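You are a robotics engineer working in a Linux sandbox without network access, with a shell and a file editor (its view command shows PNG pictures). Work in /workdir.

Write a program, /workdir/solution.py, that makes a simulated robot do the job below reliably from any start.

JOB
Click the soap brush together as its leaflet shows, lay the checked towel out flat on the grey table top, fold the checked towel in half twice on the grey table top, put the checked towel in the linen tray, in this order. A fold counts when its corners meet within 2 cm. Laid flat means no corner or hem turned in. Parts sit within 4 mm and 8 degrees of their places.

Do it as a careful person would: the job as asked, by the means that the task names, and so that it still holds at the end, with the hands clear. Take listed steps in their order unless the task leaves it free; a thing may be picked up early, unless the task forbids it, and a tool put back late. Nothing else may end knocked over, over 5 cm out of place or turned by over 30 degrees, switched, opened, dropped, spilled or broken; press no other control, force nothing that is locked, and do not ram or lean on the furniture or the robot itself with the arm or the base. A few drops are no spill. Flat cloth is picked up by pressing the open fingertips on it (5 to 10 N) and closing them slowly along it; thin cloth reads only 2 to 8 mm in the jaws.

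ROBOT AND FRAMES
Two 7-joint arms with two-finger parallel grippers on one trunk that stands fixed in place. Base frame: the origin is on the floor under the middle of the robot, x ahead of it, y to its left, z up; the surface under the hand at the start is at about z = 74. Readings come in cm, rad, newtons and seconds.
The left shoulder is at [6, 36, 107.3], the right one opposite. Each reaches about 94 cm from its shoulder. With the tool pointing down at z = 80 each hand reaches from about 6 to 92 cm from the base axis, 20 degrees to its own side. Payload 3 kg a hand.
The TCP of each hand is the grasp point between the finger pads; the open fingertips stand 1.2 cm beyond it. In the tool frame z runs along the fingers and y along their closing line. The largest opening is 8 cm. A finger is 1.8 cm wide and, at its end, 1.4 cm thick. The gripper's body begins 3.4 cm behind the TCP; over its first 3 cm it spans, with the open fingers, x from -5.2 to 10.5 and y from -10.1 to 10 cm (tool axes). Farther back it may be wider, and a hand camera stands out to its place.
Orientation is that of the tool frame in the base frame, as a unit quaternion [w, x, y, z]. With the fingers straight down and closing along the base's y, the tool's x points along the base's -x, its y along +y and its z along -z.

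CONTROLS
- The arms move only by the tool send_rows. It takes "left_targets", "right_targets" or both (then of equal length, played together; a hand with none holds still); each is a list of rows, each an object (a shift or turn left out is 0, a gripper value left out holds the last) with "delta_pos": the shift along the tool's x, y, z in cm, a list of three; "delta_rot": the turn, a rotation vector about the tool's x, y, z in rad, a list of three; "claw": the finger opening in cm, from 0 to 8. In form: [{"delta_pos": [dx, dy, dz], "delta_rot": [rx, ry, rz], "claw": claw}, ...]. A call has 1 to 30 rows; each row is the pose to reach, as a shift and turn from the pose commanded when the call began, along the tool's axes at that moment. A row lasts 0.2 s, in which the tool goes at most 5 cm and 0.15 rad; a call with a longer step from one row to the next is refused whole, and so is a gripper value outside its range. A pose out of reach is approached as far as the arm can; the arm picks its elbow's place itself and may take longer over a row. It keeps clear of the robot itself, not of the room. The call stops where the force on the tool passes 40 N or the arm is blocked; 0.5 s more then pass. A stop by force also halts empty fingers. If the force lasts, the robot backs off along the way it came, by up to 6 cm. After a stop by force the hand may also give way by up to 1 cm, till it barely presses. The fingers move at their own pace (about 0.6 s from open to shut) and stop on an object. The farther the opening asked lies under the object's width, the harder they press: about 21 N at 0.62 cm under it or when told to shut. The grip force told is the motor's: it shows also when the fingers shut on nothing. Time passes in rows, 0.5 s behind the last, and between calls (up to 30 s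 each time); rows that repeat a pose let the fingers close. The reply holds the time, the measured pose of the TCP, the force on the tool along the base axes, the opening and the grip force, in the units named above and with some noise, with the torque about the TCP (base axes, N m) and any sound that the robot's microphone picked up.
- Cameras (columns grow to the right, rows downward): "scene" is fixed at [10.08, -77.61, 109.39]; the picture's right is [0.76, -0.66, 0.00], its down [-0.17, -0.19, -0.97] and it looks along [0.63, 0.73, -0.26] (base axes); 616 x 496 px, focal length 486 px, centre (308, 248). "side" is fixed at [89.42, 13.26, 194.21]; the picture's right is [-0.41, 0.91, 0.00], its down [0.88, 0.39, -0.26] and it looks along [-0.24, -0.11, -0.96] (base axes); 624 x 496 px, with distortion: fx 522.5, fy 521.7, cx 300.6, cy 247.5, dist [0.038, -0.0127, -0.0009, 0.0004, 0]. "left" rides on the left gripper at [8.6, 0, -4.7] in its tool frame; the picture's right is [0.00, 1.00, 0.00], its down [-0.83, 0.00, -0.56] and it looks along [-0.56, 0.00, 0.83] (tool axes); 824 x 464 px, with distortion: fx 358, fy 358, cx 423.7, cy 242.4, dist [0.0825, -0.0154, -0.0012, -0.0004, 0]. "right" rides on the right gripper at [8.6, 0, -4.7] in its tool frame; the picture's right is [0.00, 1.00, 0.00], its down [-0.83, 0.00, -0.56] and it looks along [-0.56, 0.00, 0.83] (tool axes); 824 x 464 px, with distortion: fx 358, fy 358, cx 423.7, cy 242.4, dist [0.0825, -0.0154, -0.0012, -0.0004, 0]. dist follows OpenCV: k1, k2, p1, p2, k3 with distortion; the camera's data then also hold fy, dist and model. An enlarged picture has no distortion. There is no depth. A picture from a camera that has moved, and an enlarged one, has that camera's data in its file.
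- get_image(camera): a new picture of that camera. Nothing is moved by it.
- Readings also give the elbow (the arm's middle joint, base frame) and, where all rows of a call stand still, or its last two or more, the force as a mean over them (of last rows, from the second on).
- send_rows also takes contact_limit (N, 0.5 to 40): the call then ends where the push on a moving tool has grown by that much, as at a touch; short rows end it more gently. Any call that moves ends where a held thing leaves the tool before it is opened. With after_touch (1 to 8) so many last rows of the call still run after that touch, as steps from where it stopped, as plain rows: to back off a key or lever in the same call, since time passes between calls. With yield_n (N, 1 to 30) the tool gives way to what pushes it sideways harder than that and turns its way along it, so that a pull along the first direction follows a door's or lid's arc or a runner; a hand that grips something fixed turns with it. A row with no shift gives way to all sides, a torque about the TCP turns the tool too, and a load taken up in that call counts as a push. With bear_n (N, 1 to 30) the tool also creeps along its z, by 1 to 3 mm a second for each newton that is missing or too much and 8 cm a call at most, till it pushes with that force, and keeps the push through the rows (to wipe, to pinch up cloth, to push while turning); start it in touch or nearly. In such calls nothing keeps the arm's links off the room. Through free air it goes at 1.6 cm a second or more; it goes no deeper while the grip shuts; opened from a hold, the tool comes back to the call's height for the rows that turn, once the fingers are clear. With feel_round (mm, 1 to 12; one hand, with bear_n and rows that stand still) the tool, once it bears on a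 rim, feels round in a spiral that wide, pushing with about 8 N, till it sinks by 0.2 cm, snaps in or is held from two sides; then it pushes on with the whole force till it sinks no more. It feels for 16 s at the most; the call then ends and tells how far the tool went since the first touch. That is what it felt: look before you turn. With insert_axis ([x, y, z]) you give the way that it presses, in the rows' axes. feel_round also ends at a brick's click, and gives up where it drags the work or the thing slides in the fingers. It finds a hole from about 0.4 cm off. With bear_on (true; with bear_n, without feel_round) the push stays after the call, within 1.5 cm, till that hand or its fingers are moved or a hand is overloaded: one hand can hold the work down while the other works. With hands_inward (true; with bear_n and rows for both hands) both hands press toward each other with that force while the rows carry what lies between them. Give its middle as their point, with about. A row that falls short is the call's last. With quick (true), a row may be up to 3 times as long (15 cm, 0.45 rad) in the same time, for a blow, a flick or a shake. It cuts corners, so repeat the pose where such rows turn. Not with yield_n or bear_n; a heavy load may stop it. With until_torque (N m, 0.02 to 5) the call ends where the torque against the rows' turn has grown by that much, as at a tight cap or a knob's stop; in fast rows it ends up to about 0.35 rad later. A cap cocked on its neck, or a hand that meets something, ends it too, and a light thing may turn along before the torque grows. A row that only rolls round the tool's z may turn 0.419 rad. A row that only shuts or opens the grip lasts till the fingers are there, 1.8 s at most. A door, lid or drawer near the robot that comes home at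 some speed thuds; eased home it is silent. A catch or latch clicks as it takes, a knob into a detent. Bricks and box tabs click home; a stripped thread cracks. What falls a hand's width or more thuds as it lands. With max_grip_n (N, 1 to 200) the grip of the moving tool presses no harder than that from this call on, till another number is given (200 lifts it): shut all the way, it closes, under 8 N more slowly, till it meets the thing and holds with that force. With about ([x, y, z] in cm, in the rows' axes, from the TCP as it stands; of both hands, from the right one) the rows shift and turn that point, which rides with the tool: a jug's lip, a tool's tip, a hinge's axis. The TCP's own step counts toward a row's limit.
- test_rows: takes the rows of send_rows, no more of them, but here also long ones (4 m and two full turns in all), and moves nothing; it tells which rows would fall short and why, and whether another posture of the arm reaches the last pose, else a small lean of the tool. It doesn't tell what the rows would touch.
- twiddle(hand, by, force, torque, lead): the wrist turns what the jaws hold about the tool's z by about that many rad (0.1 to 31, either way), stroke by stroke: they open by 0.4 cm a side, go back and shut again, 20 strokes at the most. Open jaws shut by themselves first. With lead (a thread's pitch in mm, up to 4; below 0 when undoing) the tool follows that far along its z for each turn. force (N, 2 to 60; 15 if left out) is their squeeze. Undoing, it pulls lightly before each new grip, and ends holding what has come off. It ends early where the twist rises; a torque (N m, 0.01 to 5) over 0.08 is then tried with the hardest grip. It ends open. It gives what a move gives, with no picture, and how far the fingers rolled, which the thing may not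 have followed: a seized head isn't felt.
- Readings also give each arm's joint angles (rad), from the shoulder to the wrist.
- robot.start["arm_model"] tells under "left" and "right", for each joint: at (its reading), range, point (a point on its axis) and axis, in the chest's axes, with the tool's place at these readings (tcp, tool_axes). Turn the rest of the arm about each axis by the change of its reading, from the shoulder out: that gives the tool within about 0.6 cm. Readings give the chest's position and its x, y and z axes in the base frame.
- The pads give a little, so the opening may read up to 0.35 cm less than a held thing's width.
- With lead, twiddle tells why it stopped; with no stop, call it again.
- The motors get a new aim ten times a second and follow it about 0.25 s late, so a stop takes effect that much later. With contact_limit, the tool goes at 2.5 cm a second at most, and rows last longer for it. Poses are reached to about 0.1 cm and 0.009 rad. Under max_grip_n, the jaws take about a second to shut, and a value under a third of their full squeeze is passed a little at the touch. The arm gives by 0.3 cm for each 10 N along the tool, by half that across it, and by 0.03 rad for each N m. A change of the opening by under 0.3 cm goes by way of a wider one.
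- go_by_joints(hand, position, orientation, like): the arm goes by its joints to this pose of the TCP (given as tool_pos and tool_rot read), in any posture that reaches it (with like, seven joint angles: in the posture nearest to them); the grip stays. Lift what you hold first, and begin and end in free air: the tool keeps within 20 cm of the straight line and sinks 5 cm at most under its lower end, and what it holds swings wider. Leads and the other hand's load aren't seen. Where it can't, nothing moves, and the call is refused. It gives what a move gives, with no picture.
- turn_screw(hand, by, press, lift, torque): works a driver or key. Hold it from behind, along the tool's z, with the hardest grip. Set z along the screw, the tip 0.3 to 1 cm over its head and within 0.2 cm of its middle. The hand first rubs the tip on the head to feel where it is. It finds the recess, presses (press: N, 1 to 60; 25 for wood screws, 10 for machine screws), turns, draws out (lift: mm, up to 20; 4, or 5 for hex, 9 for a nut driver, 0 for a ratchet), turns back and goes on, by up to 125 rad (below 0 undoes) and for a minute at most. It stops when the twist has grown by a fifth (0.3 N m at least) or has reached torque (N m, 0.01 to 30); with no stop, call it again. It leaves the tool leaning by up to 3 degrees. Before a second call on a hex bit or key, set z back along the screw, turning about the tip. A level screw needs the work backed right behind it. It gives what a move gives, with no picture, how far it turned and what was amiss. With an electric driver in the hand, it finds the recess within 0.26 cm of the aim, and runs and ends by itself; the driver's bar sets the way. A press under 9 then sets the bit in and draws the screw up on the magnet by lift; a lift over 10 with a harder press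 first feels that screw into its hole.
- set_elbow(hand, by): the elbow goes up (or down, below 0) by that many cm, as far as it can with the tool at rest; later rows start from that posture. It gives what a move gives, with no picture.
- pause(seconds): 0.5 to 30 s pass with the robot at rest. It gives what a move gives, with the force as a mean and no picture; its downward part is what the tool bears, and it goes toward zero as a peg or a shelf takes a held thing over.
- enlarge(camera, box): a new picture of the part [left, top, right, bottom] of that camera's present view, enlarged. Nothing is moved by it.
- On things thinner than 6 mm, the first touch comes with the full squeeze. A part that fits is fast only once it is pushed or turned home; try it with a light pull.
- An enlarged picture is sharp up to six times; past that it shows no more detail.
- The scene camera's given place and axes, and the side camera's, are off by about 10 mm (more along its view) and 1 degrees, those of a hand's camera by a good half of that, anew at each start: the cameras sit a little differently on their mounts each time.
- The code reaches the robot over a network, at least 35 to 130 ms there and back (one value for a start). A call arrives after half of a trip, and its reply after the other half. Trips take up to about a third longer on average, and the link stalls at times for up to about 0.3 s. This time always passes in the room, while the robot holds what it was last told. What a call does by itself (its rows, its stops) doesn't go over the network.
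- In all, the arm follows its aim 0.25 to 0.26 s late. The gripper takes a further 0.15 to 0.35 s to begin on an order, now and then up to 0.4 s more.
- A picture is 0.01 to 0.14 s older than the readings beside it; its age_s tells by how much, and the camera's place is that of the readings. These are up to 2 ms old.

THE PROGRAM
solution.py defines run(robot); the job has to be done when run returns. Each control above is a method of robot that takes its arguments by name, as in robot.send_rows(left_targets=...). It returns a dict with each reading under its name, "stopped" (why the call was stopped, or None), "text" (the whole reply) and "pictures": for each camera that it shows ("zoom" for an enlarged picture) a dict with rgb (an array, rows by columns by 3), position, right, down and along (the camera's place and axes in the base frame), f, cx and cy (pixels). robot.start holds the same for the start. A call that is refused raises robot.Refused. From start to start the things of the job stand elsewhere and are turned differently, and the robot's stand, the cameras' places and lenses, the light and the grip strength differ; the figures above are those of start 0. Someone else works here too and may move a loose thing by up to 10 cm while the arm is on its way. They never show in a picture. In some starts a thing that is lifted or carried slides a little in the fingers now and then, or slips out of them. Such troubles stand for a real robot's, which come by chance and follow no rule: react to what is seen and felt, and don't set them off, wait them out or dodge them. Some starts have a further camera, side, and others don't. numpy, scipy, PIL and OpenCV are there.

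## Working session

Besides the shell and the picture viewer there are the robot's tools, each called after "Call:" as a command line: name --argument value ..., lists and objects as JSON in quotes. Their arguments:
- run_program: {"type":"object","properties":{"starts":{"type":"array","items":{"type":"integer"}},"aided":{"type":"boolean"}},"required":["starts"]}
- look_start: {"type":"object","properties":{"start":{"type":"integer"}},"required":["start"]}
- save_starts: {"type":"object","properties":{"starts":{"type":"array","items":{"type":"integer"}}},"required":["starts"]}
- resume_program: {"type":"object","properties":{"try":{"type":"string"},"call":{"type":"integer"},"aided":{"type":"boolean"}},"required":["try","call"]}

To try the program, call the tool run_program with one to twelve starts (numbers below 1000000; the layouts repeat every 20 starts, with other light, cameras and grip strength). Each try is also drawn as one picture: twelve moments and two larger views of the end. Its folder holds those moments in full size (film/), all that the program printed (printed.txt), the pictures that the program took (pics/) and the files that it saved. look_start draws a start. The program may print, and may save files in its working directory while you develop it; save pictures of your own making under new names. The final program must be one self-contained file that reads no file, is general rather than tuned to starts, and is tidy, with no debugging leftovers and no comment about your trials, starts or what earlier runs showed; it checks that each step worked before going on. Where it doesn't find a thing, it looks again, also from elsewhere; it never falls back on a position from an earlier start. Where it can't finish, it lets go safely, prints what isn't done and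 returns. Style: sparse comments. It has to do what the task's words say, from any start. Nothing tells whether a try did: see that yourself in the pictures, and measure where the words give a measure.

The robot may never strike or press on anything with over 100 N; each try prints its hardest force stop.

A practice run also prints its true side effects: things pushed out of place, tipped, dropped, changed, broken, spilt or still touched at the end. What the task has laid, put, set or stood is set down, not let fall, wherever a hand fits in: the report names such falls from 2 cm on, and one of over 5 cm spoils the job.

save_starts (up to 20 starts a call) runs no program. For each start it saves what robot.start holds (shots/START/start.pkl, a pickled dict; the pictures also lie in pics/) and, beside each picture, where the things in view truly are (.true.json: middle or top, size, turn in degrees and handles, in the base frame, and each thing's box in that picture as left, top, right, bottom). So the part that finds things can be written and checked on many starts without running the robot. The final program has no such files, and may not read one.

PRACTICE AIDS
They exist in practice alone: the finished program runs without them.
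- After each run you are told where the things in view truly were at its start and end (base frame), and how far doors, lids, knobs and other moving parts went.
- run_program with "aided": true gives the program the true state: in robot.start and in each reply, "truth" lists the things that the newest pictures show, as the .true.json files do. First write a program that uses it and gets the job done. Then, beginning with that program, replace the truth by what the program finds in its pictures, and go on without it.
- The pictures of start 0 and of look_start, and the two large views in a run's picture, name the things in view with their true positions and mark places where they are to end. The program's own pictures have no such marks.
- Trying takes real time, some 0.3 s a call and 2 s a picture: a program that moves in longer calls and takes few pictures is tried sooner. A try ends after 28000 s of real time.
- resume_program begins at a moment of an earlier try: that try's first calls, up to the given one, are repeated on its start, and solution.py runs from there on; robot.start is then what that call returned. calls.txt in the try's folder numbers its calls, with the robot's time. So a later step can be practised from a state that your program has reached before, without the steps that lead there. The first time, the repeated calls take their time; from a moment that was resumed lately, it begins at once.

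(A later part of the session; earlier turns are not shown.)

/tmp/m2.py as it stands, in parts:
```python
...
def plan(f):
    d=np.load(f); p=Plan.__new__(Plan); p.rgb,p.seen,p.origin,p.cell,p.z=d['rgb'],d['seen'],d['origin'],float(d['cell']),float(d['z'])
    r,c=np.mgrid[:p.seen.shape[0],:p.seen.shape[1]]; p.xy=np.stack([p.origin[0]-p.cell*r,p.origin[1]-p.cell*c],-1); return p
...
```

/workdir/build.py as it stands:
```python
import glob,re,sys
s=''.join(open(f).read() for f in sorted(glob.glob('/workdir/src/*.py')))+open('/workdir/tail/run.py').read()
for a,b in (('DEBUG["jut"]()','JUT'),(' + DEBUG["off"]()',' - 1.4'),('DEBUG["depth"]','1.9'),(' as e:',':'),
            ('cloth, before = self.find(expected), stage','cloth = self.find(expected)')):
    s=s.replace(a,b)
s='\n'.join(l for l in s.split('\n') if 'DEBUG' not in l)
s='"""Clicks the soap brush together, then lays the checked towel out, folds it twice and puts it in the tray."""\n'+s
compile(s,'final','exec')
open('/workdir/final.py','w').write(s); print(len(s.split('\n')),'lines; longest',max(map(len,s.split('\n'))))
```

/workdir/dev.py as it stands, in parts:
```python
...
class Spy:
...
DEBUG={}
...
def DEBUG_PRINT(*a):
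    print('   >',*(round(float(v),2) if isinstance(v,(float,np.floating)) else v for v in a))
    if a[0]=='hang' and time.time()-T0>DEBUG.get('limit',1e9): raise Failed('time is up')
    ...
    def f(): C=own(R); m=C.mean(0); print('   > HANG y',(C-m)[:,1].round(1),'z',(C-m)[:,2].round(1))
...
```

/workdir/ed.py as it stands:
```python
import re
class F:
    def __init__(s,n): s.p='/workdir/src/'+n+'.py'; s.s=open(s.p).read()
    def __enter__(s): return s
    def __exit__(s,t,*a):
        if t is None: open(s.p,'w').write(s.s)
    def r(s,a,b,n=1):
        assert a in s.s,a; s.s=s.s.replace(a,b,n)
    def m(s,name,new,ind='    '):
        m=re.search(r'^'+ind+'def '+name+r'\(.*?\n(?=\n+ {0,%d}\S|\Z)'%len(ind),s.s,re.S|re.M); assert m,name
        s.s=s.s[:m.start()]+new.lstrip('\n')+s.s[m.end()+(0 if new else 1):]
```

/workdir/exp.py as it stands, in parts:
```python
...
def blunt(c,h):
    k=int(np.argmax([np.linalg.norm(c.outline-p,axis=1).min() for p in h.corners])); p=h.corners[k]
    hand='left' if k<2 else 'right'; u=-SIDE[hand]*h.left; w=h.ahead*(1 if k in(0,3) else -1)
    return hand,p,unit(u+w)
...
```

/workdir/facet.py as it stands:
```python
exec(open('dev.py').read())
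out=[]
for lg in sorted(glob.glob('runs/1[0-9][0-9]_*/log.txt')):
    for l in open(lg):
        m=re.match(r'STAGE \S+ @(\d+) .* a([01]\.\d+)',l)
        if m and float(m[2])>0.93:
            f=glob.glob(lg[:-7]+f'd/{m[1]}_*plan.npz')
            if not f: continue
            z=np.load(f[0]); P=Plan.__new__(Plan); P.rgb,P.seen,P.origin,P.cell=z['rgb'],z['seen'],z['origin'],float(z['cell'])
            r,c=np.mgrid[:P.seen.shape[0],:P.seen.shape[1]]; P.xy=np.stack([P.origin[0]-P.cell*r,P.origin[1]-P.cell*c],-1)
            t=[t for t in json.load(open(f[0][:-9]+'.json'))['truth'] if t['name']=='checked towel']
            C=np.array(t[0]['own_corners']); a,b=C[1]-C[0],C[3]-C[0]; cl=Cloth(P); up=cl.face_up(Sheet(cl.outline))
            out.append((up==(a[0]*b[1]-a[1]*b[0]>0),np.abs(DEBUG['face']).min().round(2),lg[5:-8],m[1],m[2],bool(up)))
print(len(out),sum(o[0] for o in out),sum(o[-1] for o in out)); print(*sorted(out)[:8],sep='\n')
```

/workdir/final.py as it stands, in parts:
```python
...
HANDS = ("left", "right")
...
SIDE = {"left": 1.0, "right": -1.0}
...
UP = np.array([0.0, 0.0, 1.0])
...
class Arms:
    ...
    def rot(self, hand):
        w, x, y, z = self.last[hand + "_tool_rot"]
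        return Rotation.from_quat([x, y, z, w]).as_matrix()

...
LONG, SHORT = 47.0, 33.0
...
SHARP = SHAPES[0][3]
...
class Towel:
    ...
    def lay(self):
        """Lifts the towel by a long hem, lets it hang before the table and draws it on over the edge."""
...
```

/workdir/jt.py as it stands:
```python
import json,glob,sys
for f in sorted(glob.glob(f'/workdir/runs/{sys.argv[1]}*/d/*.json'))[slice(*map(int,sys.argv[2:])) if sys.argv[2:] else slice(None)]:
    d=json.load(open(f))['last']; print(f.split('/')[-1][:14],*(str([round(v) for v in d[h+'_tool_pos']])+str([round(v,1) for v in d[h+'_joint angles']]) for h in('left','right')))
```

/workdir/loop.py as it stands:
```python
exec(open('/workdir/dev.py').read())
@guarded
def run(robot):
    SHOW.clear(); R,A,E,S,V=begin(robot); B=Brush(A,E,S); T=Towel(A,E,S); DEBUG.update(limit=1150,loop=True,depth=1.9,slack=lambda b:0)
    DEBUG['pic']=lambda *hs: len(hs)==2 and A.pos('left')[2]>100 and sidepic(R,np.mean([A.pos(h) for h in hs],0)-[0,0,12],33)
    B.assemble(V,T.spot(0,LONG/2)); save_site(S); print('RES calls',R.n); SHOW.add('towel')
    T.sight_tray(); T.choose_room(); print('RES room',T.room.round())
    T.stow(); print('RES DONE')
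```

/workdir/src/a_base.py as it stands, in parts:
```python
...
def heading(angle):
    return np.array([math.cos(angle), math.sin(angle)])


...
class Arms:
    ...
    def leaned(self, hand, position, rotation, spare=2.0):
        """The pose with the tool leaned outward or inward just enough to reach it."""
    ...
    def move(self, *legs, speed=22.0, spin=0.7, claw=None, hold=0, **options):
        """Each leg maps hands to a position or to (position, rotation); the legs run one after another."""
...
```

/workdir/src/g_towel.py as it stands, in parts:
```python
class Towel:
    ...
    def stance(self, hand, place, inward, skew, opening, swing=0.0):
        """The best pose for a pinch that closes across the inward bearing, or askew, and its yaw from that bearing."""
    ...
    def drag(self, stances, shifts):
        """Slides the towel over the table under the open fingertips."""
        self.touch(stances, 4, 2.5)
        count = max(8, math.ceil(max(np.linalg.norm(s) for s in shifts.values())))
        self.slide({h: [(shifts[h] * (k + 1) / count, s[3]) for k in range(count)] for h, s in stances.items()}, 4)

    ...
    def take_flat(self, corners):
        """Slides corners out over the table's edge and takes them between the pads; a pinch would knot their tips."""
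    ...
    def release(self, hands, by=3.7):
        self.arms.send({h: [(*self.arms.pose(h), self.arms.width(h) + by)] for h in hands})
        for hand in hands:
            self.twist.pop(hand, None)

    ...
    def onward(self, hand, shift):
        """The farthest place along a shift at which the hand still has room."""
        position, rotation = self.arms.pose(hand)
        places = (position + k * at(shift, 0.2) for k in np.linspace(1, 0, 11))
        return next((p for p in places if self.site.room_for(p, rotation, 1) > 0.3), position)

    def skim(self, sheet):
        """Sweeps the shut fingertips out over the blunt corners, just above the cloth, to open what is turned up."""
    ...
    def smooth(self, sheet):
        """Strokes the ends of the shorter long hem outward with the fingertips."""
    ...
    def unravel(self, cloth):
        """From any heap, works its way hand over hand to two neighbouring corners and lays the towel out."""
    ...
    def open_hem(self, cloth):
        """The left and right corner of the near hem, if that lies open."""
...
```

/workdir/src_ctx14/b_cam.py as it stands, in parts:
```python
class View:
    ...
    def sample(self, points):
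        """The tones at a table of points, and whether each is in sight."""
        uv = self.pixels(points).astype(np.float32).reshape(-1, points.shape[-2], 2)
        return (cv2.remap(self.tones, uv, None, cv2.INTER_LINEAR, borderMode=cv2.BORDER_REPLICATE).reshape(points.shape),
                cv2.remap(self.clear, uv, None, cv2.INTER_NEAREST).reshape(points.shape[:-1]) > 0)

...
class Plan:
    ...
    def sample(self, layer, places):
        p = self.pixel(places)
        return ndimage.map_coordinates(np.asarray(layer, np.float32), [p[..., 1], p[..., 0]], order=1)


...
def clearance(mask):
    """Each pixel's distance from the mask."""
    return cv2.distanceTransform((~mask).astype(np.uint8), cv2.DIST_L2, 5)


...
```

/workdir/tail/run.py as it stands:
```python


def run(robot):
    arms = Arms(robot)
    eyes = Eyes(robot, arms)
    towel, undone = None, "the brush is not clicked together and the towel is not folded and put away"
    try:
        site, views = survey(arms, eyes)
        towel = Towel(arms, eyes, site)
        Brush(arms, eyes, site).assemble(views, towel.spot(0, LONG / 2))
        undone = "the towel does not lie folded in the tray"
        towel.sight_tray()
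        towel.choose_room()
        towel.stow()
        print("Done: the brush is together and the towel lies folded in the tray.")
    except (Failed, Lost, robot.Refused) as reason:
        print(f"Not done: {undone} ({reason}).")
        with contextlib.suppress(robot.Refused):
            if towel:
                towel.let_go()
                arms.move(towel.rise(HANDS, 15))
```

```bash
cd /workdir && sed -i "s/np.abs(DEBUG\['face'\]).min().round(2)/DEBUG['face'].round(2).tolist(),l.split()[1]/; s/print(\*sorted(out)\[:8\],sep='.n')/print(*[o[1:] for o in out if float(o[5])>0.984 and (not o[0] or min(map(abs,o[1]))<0.15)],sep='\\\\n'); print(np.median(np.abs([o[1] for o in out]),0))/" facet.py; python3 facet.py; for r in 151 158 164; do for f in runs/${r}_*/log.txt; do grep -h "> turn\|^STAGE\|LOST" $f | grep -A2 "> turn" | cut -c1-70 | tr -s ' ' | tr '\n' ';' | sed 's/--;/\n/g'; grep -q "> turn" $f && echo " $f"; done; done
```

```text
237 216 67
([0.09, 0.33], '-1', '102_start84', '678', '0.990', True)
([0.1, -0.34], '-1', '102_start96', '216', '0.994', False)
([0.14, -0.26], '-1', '102_start96', '516', '0.988', False)
([0.06, 0.32], '0', '102_start97', '478', '0.999', True)
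([-0.1, 0.34], 'f', '147_start88', '026', '1.002', False)
([-0.37, -0.09], '-1', '150_start79', '021', '0.988', True)
([0.12, -0.3], '0', '151_start104', '546', '0.988', False)
([-0.02, 0.33], '-1', '151_start105', '377', '1.003', False)
([-0.08, 0.28], '0', '151_start105', '386', '0.993', False)
([0.03, -0.26], '-1', '151_start111', '260', '0.985', False)
([0.04, -0.26], '-1', '151_start111', '264', '0.985', False)
([0.1, -0.2], '-1', '151_start111', '270', '1.006', False)
([0.11, 0.34], '-1', '158_start118', '400', '1.002', True)
([0.07, 0.33], '0', '164_start120', '329', '0.994', True)
([0.09, -0.31], '-1', '164_start125', '290', '1.010', False)
([0.12, 0.13], '-1', '164_start126', '206', '1.003', True)
([0.13, -0.32], '-1', '164_start126', '361', '1.013', False)
([-0.07, 0.28], '-1', '164_start128', '185', '0.987', False)
([0.11, 0.31], '0', '164_start128', '192', '1.003', True)
[0.28 0.3 ]
 > turn 0.18 0.15; > LOST the pinch did not take the cloth as it should;STAGE -1 @455 open 0.88 dg 0.3/15.8; runs/151_start100/log.txt
 > turn 0.69 0.31; > LOST no room for the hand;STAGE -1 @235 mid[-2. -0.] L[44. 41.9] W[33.2 32.4] r0.6 b0.4 a0.909 ; > turn 0.65 0.26; > LOST no room for the hand;STAGE -1 @239 mid[-2. -0.] L[44. 41.9] W[33.2 32.3] r0.7 b0.4 a0.910 ; > turn 0.66 0.25; > LOST no room for the hand;STAGE -1 @243 mid[-2. -0.] L[44. 41.9] W[33.2 32.3] r0.7 b0.3 a0.909 ;
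 > turn 1.08 0.57; > LOST no room for the hand;STAGE -1 @282 mid[-2. -1.] L[43.6 42.4] W[32.4 32.4] r1.4 b1.0 a0.899 ; > turn 1.14 0.62; > LOST no room for the hand;STAGE -1 @286 mid[-2. -1.] L[43.7 42.3] W[32.4 32.4] r1.4 b1.0 a0.900 ; > turn 1.04 0.61; > LOST no room for the hand;STAGE -1 @290 mid[-2. -1.] L[43.7 42.3] W[32.4 32.3] r1.4 b1.0 a0.900 ;
 > turn 0.12 0.28; > LOST the pinch did not take the cloth as it should;STAGE -1 @343 mid[-3. -2.] L[44.4 44.2] W[30.6 30.6] r0.7 b0.6 a0.870 ; > turn 0.2 0.75; > LOST no room for the hand;STAGE -1 @347 mid[-3. -2.] L[44.4 44.2] W[30.6 30.5] r0.7 b0.6 a0.869 ; > turn 0.12 0.77; > LOST no room for the hand;STAGE -1 @351 mid[-3. -2.] L[44.4 44.2] W[30.6 30.5] r0.7 b0.6 a0.870 ;
 > turn 0.15 0.18; > LOST the hand fell short of its aim;STAGE -1 @400 mid[-3. -0.] L[43.1 43.7] W[30.7 30.5] r0.6 b0.7 a0.849 ; > turn 0.28 0.87; > LOST no room for the hand;STAGE -1 @404 mid[-3. -0.] L[43.1 43.7] W[30.7 30.6] r0.5 b0.6 a0.850 ; > turn 0.28 0.75; > LOST no room for the hand;STAGE -1 @408 mid[-3. -0.] L[43.1 43.7] W[30.7 30.6] r0.6 b0.6 a0.850 ;
 > turn 0.11 0.16; > LOST the hand fell short of its aim;STAGE -1 @458 mid[-4. -3.] L[41.3 40.9] W[30.5 29.9] r1.0 b1.3 a0.792 ;
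 > turn 0.13 0.29; > LOST the hand fell short of its aim;STAGE -1 @519 mid[-3. -1.] L[43.1 44. ] W[30.2 30.3] r1.1 b1.5 a0.845 ; runs/151_start101/log.txt
 > turn 0.12 0.45; > LOST no room for the hand;STAGE -1 @216 open 0.84; > turn 0.14 0.49; > LOST no room for the hand;STAGE -1 @220 open 0.84; > turn 0.1 0.46; > LOST no room for the hand;STAGE -1 @224 open 0.84;
 > turn 0.15 0.15;STAGE -1 @353 mid[ 1. -0.] L[42.9 42.7] W[33.7 33.5] r0.7 b0.6 a0.922 ; > turn 0.13 0.35;STAGE -1 @370 mid[1. 0.] L[42.9 42.8] W[33.7 33.6] r0.7 b0.4 a0.923 op; > turn 0.11 0.1;STAGE -1 @387 mid[ 1. -0.] L[43. 42.6] W[33.8 33.7] r0.7 b0.4 a0.926 ; > turn 0.17 0.37;STAGE -1 @404 mid[ 1. -0.] L[42.8 42.7] W[33.7 33.5] r0.7 b0.4 a0.921 ;STAGE -1 @441 open 0.51; runs/151_start102/log.txt
 > turn 0.1 0.86; > LOST no room for the hand;STAGE -1 @219 open 0.79; > turn 0.08 0.79; > LOST no room for the hand;STAGE -1 @223 open 0.79; > turn 0.08 0.79; > LOST no room for the hand;STAGE -1 @227 open 0.79;
 > turn 0.11 0.23;STAGE -1 @290 mid[-0. -1.] L[43.8 41.5] W[33.9 33.4] r1.4 b0.5 a0.919 ; > turn 0.29 0.12; > LOST the hand fell short of its aim;STAGE -1 @305 mid[-4. -2.] L[44.2 42.9] W[30.9 31. ] r0.6 b0.3 a0.868 ; > turn 0.27 0.15; > LOST no room for the hand;STAGE -1 @309 mid[-4. -2.] L[44.2 42.9] W[30.9 31. ] r0.6 b0.3 a0.868 ; > turn 0.25 0.09; > LOST no room for the hand;STAGE -1 @313 mid[-4. -2.] L[44.2 42.9] W[30.9 31. ] r0.6 b0.3 a0.866 ;
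 > turn 0.07 0.22; > LOST the hand fell short of its aim;STAGE -1 @366 mid[-6. -3.] L[42.3 42.6] W[26.9 27.8] r1.1 b1.2 a0.733 ; > turn 0.99 0.25; > LOST stopped in row 9 (left hand): the arm was blocked (hand on t;STAGE -1 @375 mid[-6. -3.] L[42.3 42.5] W[26.9 27.8] r1.1 b1.1 a0.733 ; > turn 0.95 0.24; > LOST stopped in row 10 (left hand): the arm was blocked (hand on ;STAGE -1 @384 mid[-6. -3.] L[42.4 42.6] W[27. 27.9] r1.2 b1.2 a0.734 ;
 > turn 0.09 0.31; > LOST the hand fell short of its aim;STAGE -1 @475 mid[-6. -2.] L[47.2 47.4] W[27.5 25.5] r1.1 b0.8 a0.812 ; > turn 0.3 0.2; > LOST no room for the hand;STAGE -1 @482 mid[-6. -2.] L[47.2 47.4] W[27.4 25.5] r1.0 b0.9 a0.811 ; > turn 0.31 0.21; > LOST no room for the hand;STAGE -1 @489 mid[-6. -2.] L[47.3 47.4] W[27.5 25.5] r1.1 b0.9 a0.812 ; runs/151_start103/log.txt
 > turn 0.65 0.59; > LOST no room for the hand;STAGE -1 @150 mid[-3. -0.] L[46.2 45.3] W[32.6 32. ] r3.2 b2.9 a0.923 ;
 > turn 0.33 0.3; > LOST no room for the hand;STAGE -1 @167 mid[-4. -2.] L[44.4 46.2] W[31.8 31.5] r0.9 b1.0 a0.907 ;
 > turn 0.33 0.22; > LOST no room for the hand;STAGE -1 @177 mid[-4. -2.] L[44.5 46.1] W[31.8 31.5] r0.8 b0.8 a0.907 ;
 > turn 0.53 0.32; > LOST no room for the hand;STAGE -1 @207 mid[-4. -3.] L[44.5 45.5] W[30.7 30.6] r0.9 b0.7 a0.878 ;
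 > turn 0.89 0.44; > LOST no room for the hand;STAGE -1 @246 mid[-3. 1.] L[47.2 46.1] W[33.5 32.3] r1.3 b1.6 a0.984 ;
 > turn 0.53 0.83; > LOST no room for the hand;STAGE -1 @256 mid[-2. 1.] L[47.2 46.9] W[33.4 32.8] r1.6 b2.0 a1.005 ;
 > turn 0.55 0.84; > LOST no room for the hand;STAGE -1 @266 mid[-2. 1.] L[47.2 46.9] W[33.4 32.7] r1.6 b2.1 a1.002 ;
 > turn 0.45 0.85; > LOST no room for the hand;STAGE -1 @276 mid[-2. 1.] L[47.2 46.9] W[33.5 32.8] r1.6 b2.0 a1.004 ;
 > turn 0.37 0.14; > LOST the hand fell short of its aim;STAGE -1 @317 mid[-4. 6.] L[47.1 46.7] W[29.9 30.5] r1.3 b1.7 a0.906 ; > turn 0.33 0.8; > LOST no room for the hand;STAGE -1 @324 mid[-4. 6.] L[47.1 46.7] W[29.8 30.5] r1.3 b1.8 a0.905 ; runs/151_start104/log.txt
 > turn 0.59 0.24;STAGE -1 @346 mid[-2. 0.] L[46.9 45.7] W[33.1 32.9] r1.2 b0.8 a0.982 ;STAGE -1 @352 mid[-2. -0.] L[47.1 45.7] W[33.1 33.1] r1.1 b0.6 a0.987 ;
 > turn 0.21 0.27;STAGE -1 @377 mid[-0. 0.] L[47.2 46.3] W[33.3 33.6] r1.2 b1.0 a1.003 ;STAGE 0 @386 mid[-3. 5.] L[47.5 47.5] W[32.8 32.6] r0.5 b0.4 a0.993 o; runs/151_start105/log.txt
 > turn 0.22 0.22; > LOST no room for the hand;STAGE -1 @150 open 0.88 dg 13.2/1.5;
 > turn 0.62 0.72; > LOST no room for the hand;STAGE -1 @343 open 0.65; > turn 0.46 0.73; > LOST no room for the hand;STAGE -1 @347 open 0.65; > turn 0.46 0.7; > LOST no room for the hand;STAGE -1 @351 open 0.65;
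 > turn 0.31 0.26; > LOST no room for the hand;STAGE -1 @488 mid[-2. -1.] L[42.7 40.3] W[33.3 33.6] r0.7 b0.5 a0.892 ; > turn 0.23 0.43; > LOST no room for the hand;STAGE -1 @492 mid[-2. -1.] L[42.7 40.3] W[33.3 33.6] r0.7 b0.5 a0.892 ; > turn 0.37 0.22; > LOST no room for the hand;STAGE -1 @496 mid[-2. -2.] L[42.6 40.3] W[33.3 33.6] r0.7 b0.6 a0.891 ; runs/151_start106/log.txt
 > turn 0.17 0.2; > LOST the hand fell short of its aim;STAGE -1 @177 mid[-4. 0.] L[46.3 46.3] W[30.5 29.9] r0.5 b0.5 a0.897 ; > turn 0.31 0.15; > LOST no room for the hand;STAGE -1 @181 mid[-4. 0.] L[46.3 46.3] W[30.5 29.9] r0.5 b0.5 a0.897 ; > turn 0.31 0.17; > LOST no room for the hand;STAGE -1 @185 mid[-4. 0.] L[46.3 46.3] W[30.5 29.9] r0.5 b0.4 a0.896 ;
 > turn 0.74 0.36; > LOST no room for the hand;STAGE -1 @234 open 0.88 dg 0.1/4.0; > turn 0.73 0.29; > LOST no room for the hand;STAGE -1 @238 open 0.88 dg 0.1/4.0;
 > turn 0.18 0.2;STAGE 0 @269 mid[0. 0.] L[47.1 45.7] W[33.5 33.9] r1.5 b0.4 a1.001 ope;STAGE 1 @280 mid[-8. 0.] L[47.4 47.1] W[16.8 16.8] r0.8 b0.3 a0.513 o;
 > turn 0.67 0.27; > LOST the hand fell short of its aim;STAGE -1 @383 mid[-4. -1.] L[46.8 46.9] W[29.6 30.4] r0.6 b0.5 a0.902 ; > turn 0.18 0.35; > LOST no room for the hand;STAGE -1 @387 mid[-5. -1.] L[46.8 46.9] W[29.6 30.4] r0.6 b0.5 a0.902 ; > turn 0.16 0.49; > LOST no room for the hand;STAGE -1 @391 mid[-5. -1.] L[46.8 46.9] W[29.6 30.4] r0.7 b0.6 a0.901 ;
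 > turn 0.12 0.25; > LOST the hand fell short of its aim;STAGE -1 @441 mid[-4. -2.] L[46.2 46. ] W[29.9 30.3] r0.9 b0.5 a0.892 ; > turn 0.27 0.55; > LOST no room for the hand;STAGE -1 @445 mid[-4. -2.] L[46.2 46. ] W[29.9 30.3] r0.9 b0.5 a0.892 ; > turn 0.32 0.7; > LOST no room for the hand;STAGE -1 @449 mid[-4. -2.] L[46.2 46. ] W[29.8 30.2] r0.9 b0.5 a0.891 ; runs/151_start107/log.txt
 > turn 0.17 0.86; > LOST stopped in row 9 (left hand): the arm was blocked (hand on t;STAGE -1 @213 open 0.8; > turn 0.24 0.86; > LOST stopped in row 9 (left hand): the arm was blocked (hand on t;STAGE -1 @219 open 0.8; > turn 0.18 0.81; > LOST stopped in row 9 (left hand): the arm was blocked (hand on t;STAGE -1 @225 open 0.8;
 > turn 0.79 0.11; > LOST the pinch did not take the cloth as it should;STAGE -1 @348 mid[-4. -1.] L[47.1 46.8] W[30.8 30.6] r0.5 b0.7 a0.922 ; > turn 0.44 0.27; > LOST stopped in row 7 (right hand): the force on the tool passed ;STAGE -1 @354 mid[-4. -1.] L[47.2 46.8] W[30.8 30.6] r0.5 b0.7 a0.922 ; > turn 0.46 0.27; > LOST stopped in row 8 (left hand): the arm was blocked (hand on t;STAGE -1 @360 mid[-4. -1.] L[47.2 46.8] W[30.8 30.6] r0.6 b0.8 a0.922 ;
 > turn 0.76 0.09; > LOST the pinch did not take the cloth as it should;STAGE -1 @517 mid[-5. -1.] L[46.8 44.8] W[28.1 30. ] r1.6 b2.3 a0.878 ; runs/151_start108/log.txt
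 > turn 0.05 0.08;STAGE -1 @337 mid[-0. -0.] L[47.1 46.2] W[29.7 30. ] r0.9 b1.2 a0.895 ; > turn 0.55 0.28; > LOST the pinch did not take the cloth as it should;STAGE -1 @357 mid[-5. -1.] L[46.6 47.1] W[26.4 26.9] r0.8 b0.7 a0.805 ; > turn 0.43 0.4; > LOST stopped in row 9 (left hand): the arm was blocked (hand on t;STAGE -1 @366 mid[-5. -1.] L[46.6 47.1] W[26.4 26.9] r0.8 b0.7 a0.806 ; > turn 0.35 0.31; > LOST stopped in row 9 (left hand): the force on the tool passed i;STAGE -1 @375 mid[-5. -1.] L[46.5 47.2] W[26.5 26.9] r0.8 b0.7 a0.806 ; runs/151_start109/log.txt
 > turn 0.08 0.25; > LOST stopped in row 12 (right hand): the force on the tool passed;STAGE -1 @200 mid[ 2. -4.] L[45.9 46.2] W[33.2 33.4] r1.1 b1.4 a0.990 ;
 > turn 0.47 1.08; > LOST stopped in row 10 (left hand): the arm was blocked (hand on ;STAGE -1 @260 open 0.8; > turn 0.43 1.02; > LOST stopped in row 10 (left hand): the arm was blocked (hand on ;STAGE -1 @266 open 0.8; > turn 0.45 0.99; > LOST stopped in row 9 (left hand): the force on the tool passed i;STAGE -1 @272 open 0.8;
 > turn 0.52 0.26; > LOST the hand fell short of its aim;STAGE -1 @355 mid[-3. 1.] L[43.5 42.4] W[33. 31.9] r1.3 b0.7 a0.903 ; > turn 0.48 0.27; > LOST stopped in row 9 (right hand): the force on the tool passed ;STAGE -1 @361 mid[-3. 1.] L[43.5 42.4] W[33. 32.] r1.3 b0.7 a0.903 op; > turn 0.31 0.31;STAGE -1 @380 mid[-0. 1.] L[43.9 42.2] W[32.2 33.5] r1.0 b0.7 a0.918 ; > turn 0.29 0.21; > LOST the pinch did not take the cloth as it should;STAGE -1 @398 mid[-4. 2.] L[44.5 43.8] W[31. 30.8] r0.5 b0.7 a0.879 ;
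 > turn 0.15 0.11;STAGE -1 @460 mid[-1. -0.] L[44.2 43.4] W[33.6 33.4] r0.6 b0.4 a0.943 ; > turn 0.22 0.11; > LOST the hand fell short of its aim;STAGE -1 @475 mid[-4. -1.] L[44.3 44.2] W[30.7 31.1] r0.3 b0.2 a0.880 ; > turn 0.16 0.24; > LOST stopped in row 10 (left hand): the arm was blocked (hand on ;STAGE -1 @481 mid[-4. -1.] L[44.3 44.2] W[30.7 31.1] r0.3 b0.2 a0.880 ; > turn 0.14 0.17; > LOST stopped in row 10 (left hand): the arm was blocked (hand on ;STAGE -1 @487 mid[-4. -1.] L[44.3 44.2] W[30.7 31.1] r0.3 b0.2 a0.880 ; runs/151_start110/log.txt
 > turn 0.58 0.5; > LOST no room for the hand;STAGE -1 @224 open 0.84;
 > turn 0.11 0.5; > LOST no room for the hand;STAGE -1 @264 mid[-2. 0.] L[46.9 43.8] W[33.5 33.5] r1.3 b1.6 a0.985 ;
 > turn 0.27 0.22; > LOST the pinch did not take the cloth as it should;STAGE -1 @288 mid[-4. 2.] L[47.1 45.6] W[30.9 31.2] r1.3 b1.7 a0.925 ; > turn 0.12 0.21; > LOST no room for the hand;STAGE -1 @292 mid[-4. 2.] L[47.1 45.7] W[30.9 31.2] r1.3 b1.8 a0.925 ;
 > turn 0.11 0.19; > LOST no room for the hand;STAGE -1 @308 mid[-3. 6.] L[46.9 46.1] W[33.6 33.5] r1.5 b2.0 a1.009 ;
 > turn 0.54 0.09; > LOST the pinch did not take the cloth as it should;STAGE -1 @453 open 0.88 dg 1.0/10.9;
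 > turn 0.25 0.48; > LOST the pinch did not take the cloth as it should;STAGE -1 @531 open 0.79; runs/151_start111/log.txt
 > turn 0.11 0.11; > LOST the hand fell short of its aim;STAGE -1 @237 mid[-6. 0.] L[47.1 47. ] W[27.7 27.6] r0.7 b0.3 a0.837 ;
 > turn 0.2 0.19; > LOST the pinch did not take the cloth as it should;STAGE -1 @333 mid[-5. 5.] L[47.7 47.3] W[28.5 28.3] r0.6 b0.3 a0.866 ; runs/164_start122/log.txt
 > turn 0.32 0.2;STAGE -1 @327 mid[-2. -0.] L[47. 47.3] W[33.4 33.6] r0.7 b1.1 a1.016 ;STAGE -1 @334 mid[-2. -0.] L[47.3 47.1] W[33.3 33.5] r0.8 b1.2 a1.013 ; runs/164_start125/log.txt
 > turn 0.06 0.07;STAGE 0 @235 mid[-1. -1.] L[47.4 47.3] W[33.6 33.4] r0.4 b0.3 a1.026 o;STAGE 1 @246 mid[-9. -0.] L[47.7 47.7] W[17. 17.] r0.7 b0.3 a0.519 ope; runs/164_start126/log.txt
```

```bash
cd /workdir && python3 - <<'EOF'
from ed import F
with F('e_cloth') as f:
    f.m('face_up','''
    def face_up(self, sheet):
        """Whether the flat towel shows its front, told by which two of its hems are white."""
        local = (self.outline - sheet.middle) @ np.column_stack([sheet.ahead / SHORT, sheet.left / LONG])
        white = np.minimum(self.plan.sample(clearance(self.stripes), self.outline + 0.02 * (sheet.middle - self.outline)), 2)
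        sides = np.sign(local) * (np.abs(local[:, ::-1]) < 0.4)
        DEBUG['face'] = white @ sides / np.abs(sides).sum(0)
        return (white @ sides).prod() < 0
''')
EOF
python3 facet.py | cut -c1-100; sed -n '372,376p' runs/164_start122/log.txt | grep -o "\[[-0-9.,]*\] \[[-0-9.,]*\]$"; sed -n 265p runs/164_start122/log.txt | grep -o "\[[-0-9.,]*\]$"; grep -n "^ *318\b" -A1 runs/164_start122/calls.txt | cut -c1-300; python3 jt.py 164_start122 | grep -E "^(218|314)"
```

```text
237 236 69
([0.0, 0.69], '-1', '102_start88', '312', '0.986', False)
([0.0, 0.68], '0', '151_start105', '386', '0.993', False)
[0.71 0.69]
318:318 594.6 s enlarge
319-319 603.4 s send_rows
218_find_right [63, 30, 112][0.2, 0.0, -0.1, 1.9, 0.0, 1.2, 0.1] [61, -1, 114][0.9, 0.5, -0.6, 1.2, 0.3, 1.7, 0.4]
314_find_right [52, 55, 112][-0.4, -0.2, -0.0, 2.2, -0.0, 1.2, -0.4] [60, 5, 114][0.4, 0.5, 0.3, 1.2, -0.1, 1.5, 0.7]
```

```bash
cd /workdir && python3 - <<'EOF'
from ed import F
with F('e_cloth') as f:
    f.r("return (white @ sides).prod() < 0","return (white @ sides).prod() <= 0")
with F('g_towel') as f:
    f.r("self.relays = self.strokes = self.skims = self.misses = 0","self.lays = self.turns = self.strokes = self.skims = self.misses = 0")
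    f.r("""        self.release(HANDS, 0.8)
        self.arms.move({h: self.onward(h, 3.6 * heading(self.angle + 0.35 * SIDE[h])) for h in HANDS}, speed=5)
""","""        self.lays += 1
        self.release(HANDS, 1.6 if self.lays % 5 > 2 else 0.8)
        ends = {h: self.onward(h, 3.6 * heading(self.angle + 0.35 * SIDE[h])) for h in HANDS}
        self.arms.move(ends, {h: self.arms.leaned(h, ends[h] + 2.5 * UP, self.arms.rot(h), 0.3) for h in HANDS}, speed=5)
        self.release(HANDS)
""")
    f.r('''    def pick_up(self, cloth):''','''    def draw_in(self, sheet):
        """Slides a towel that juts over the table's edge back onto the table."""
        self.strokes += 1
        self.drag({h: self.stance(h, corner - 6 * sheet.ahead - 9 * SIDE[h] * sheet.left, 0, 0, 5.0)
                   for h, corner in zip(HANDS, sheet.corners[[1, 2]])},
                  {h: np.clip(SHORT + 2 - width, 1, 7) * sheet.ahead for h, width in zip(HANDS, sheet.widths)})

    def pick_up(self, cloth):''')
    f.m('spread','''
    def spread(self, cloth, sheet):
        """Takes one step toward a towel that lies flat and face up: the smallest that its shape allows."""
        share, corners = sheet.area / (LONG * SHORT), self.turns < 5 and not self.misses and self.open_hem(cloth)
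        if share > 0.8 and sheet.ragged < 2.6 and sheet.corners[:, 0].min() < self.site.front - 0.2 and not self.strokes:
            DEBUG_PRINT("draw in")
            return self.draw_in(sheet)
        nearly = (share > 0.89 and sheet.lengths.max() > LONG - 1.8 and sheet.widths.max() > SHORT - 1.8
                  and (cloth.face_up(sheet) or not corners))
        if nearly and not self.skims and sheet.ragged < 6 and sheet.blunt.max() > (SHARP if self.strokes else 1.2):
            return self.skim(sheet)
        if nearly and self.strokes < 2 and sheet.ragged < 2.6 and sheet.blunt.max() < (SHARP if self.strokes else 1.2):
            DEBUG_PRINT("smooth")
            return self.smooth(sheet)
        self.turns, self.strokes, self.skims = self.turns + 1 if corners else 0, 0, 0
        if not corners:
            return self.unravel(cloth)
        DEBUG_PRINT("turn", cloth.face_up(sheet), *(c.flaw for c in corners))
        self.take_flat(dict(zip(HANDS, corners)))
        return self.lay()
''')
    f.r("""            try:
                if stage >= 0:
""","""            # Folded face down, the layers shift against each other in the second fold.
            stage = -1 if stage == 0 and not cloth.face_up(sheet) else stage
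            try:
                if stage >= 0:
""")
EOF
sed -i "s/T=Towel(A,E,S); DEBUG.update(limit=1150/T=Towel(A,E,S); hanging(R); DEBUG.update(limit=1150/" loop.py; cp loop.py solution.py; python3 build.py; cat seq.py
```

```text
1644 lines; longest 139
import sys,glob,re
# compact per-start sequence: action -> result
for d in sorted(glob.glob(f'runs/{sys.argv[1]}_start{sys.argv[2] if len(sys.argv)>2 else "*"}')):
    L=open(d+'/log.txt').read().split('\n'); out=[]; act=[]; t=''
    for l in L:
        m=re.match(r'\d+ \[(\d+)\|',l)
        if m: t=m[1]
        if l.startswith('   > '):
            w=l[5:].split()
            k={'hang':'U','smooth':'sm','skim':'sk','renew':'rn','turn':'TO','lay':'lay'+''.join(x[0] for x in w[1:]),'LOST':'!'+' '.join(w[1:])[:22],'comb':'cb','hem':'hem','shift':'sh','missed':'m'}.get(w[0])
            if k and (not act or act[-1]!=k): act.append(k)
        if l.startswith('STAGE'):
            s=re.match(r'STAGE (\S+) @(\d+)',l); b=re.search(r' b(\S+) a(\S+)',l); o=re.search(r'open (\S+)',l); dg=re.search(r'dg (\S+)/(\S+)',l); sp=re.search(r'SPREAD (\S+)',l)
            r=f"{'+'.join(act)}@{s[2]}"+(f" S{s[1]}" if s[1]!='-1' else '')+(f" sp{sp[1]}" if sp else '')
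            if s[1] in('-1','0') and not sp: r+=(f" a{b[2][:4]} b{b[1]}" if b else f" o{o[1]}" if o else '')+(f" d{max(float(dg[1]),float(dg[2]))}" if dg else '')
            out.append(r); act=[]
        if re.match(r'RES (brush False|DONE)|.*Error|.*Failed:',l) and 'time is up' not in l: out.append(l[:80])
    print('==',d[5:],t,'|',' ; '.join(out).replace('a0.','a.').replace('o0.','o.'))
```

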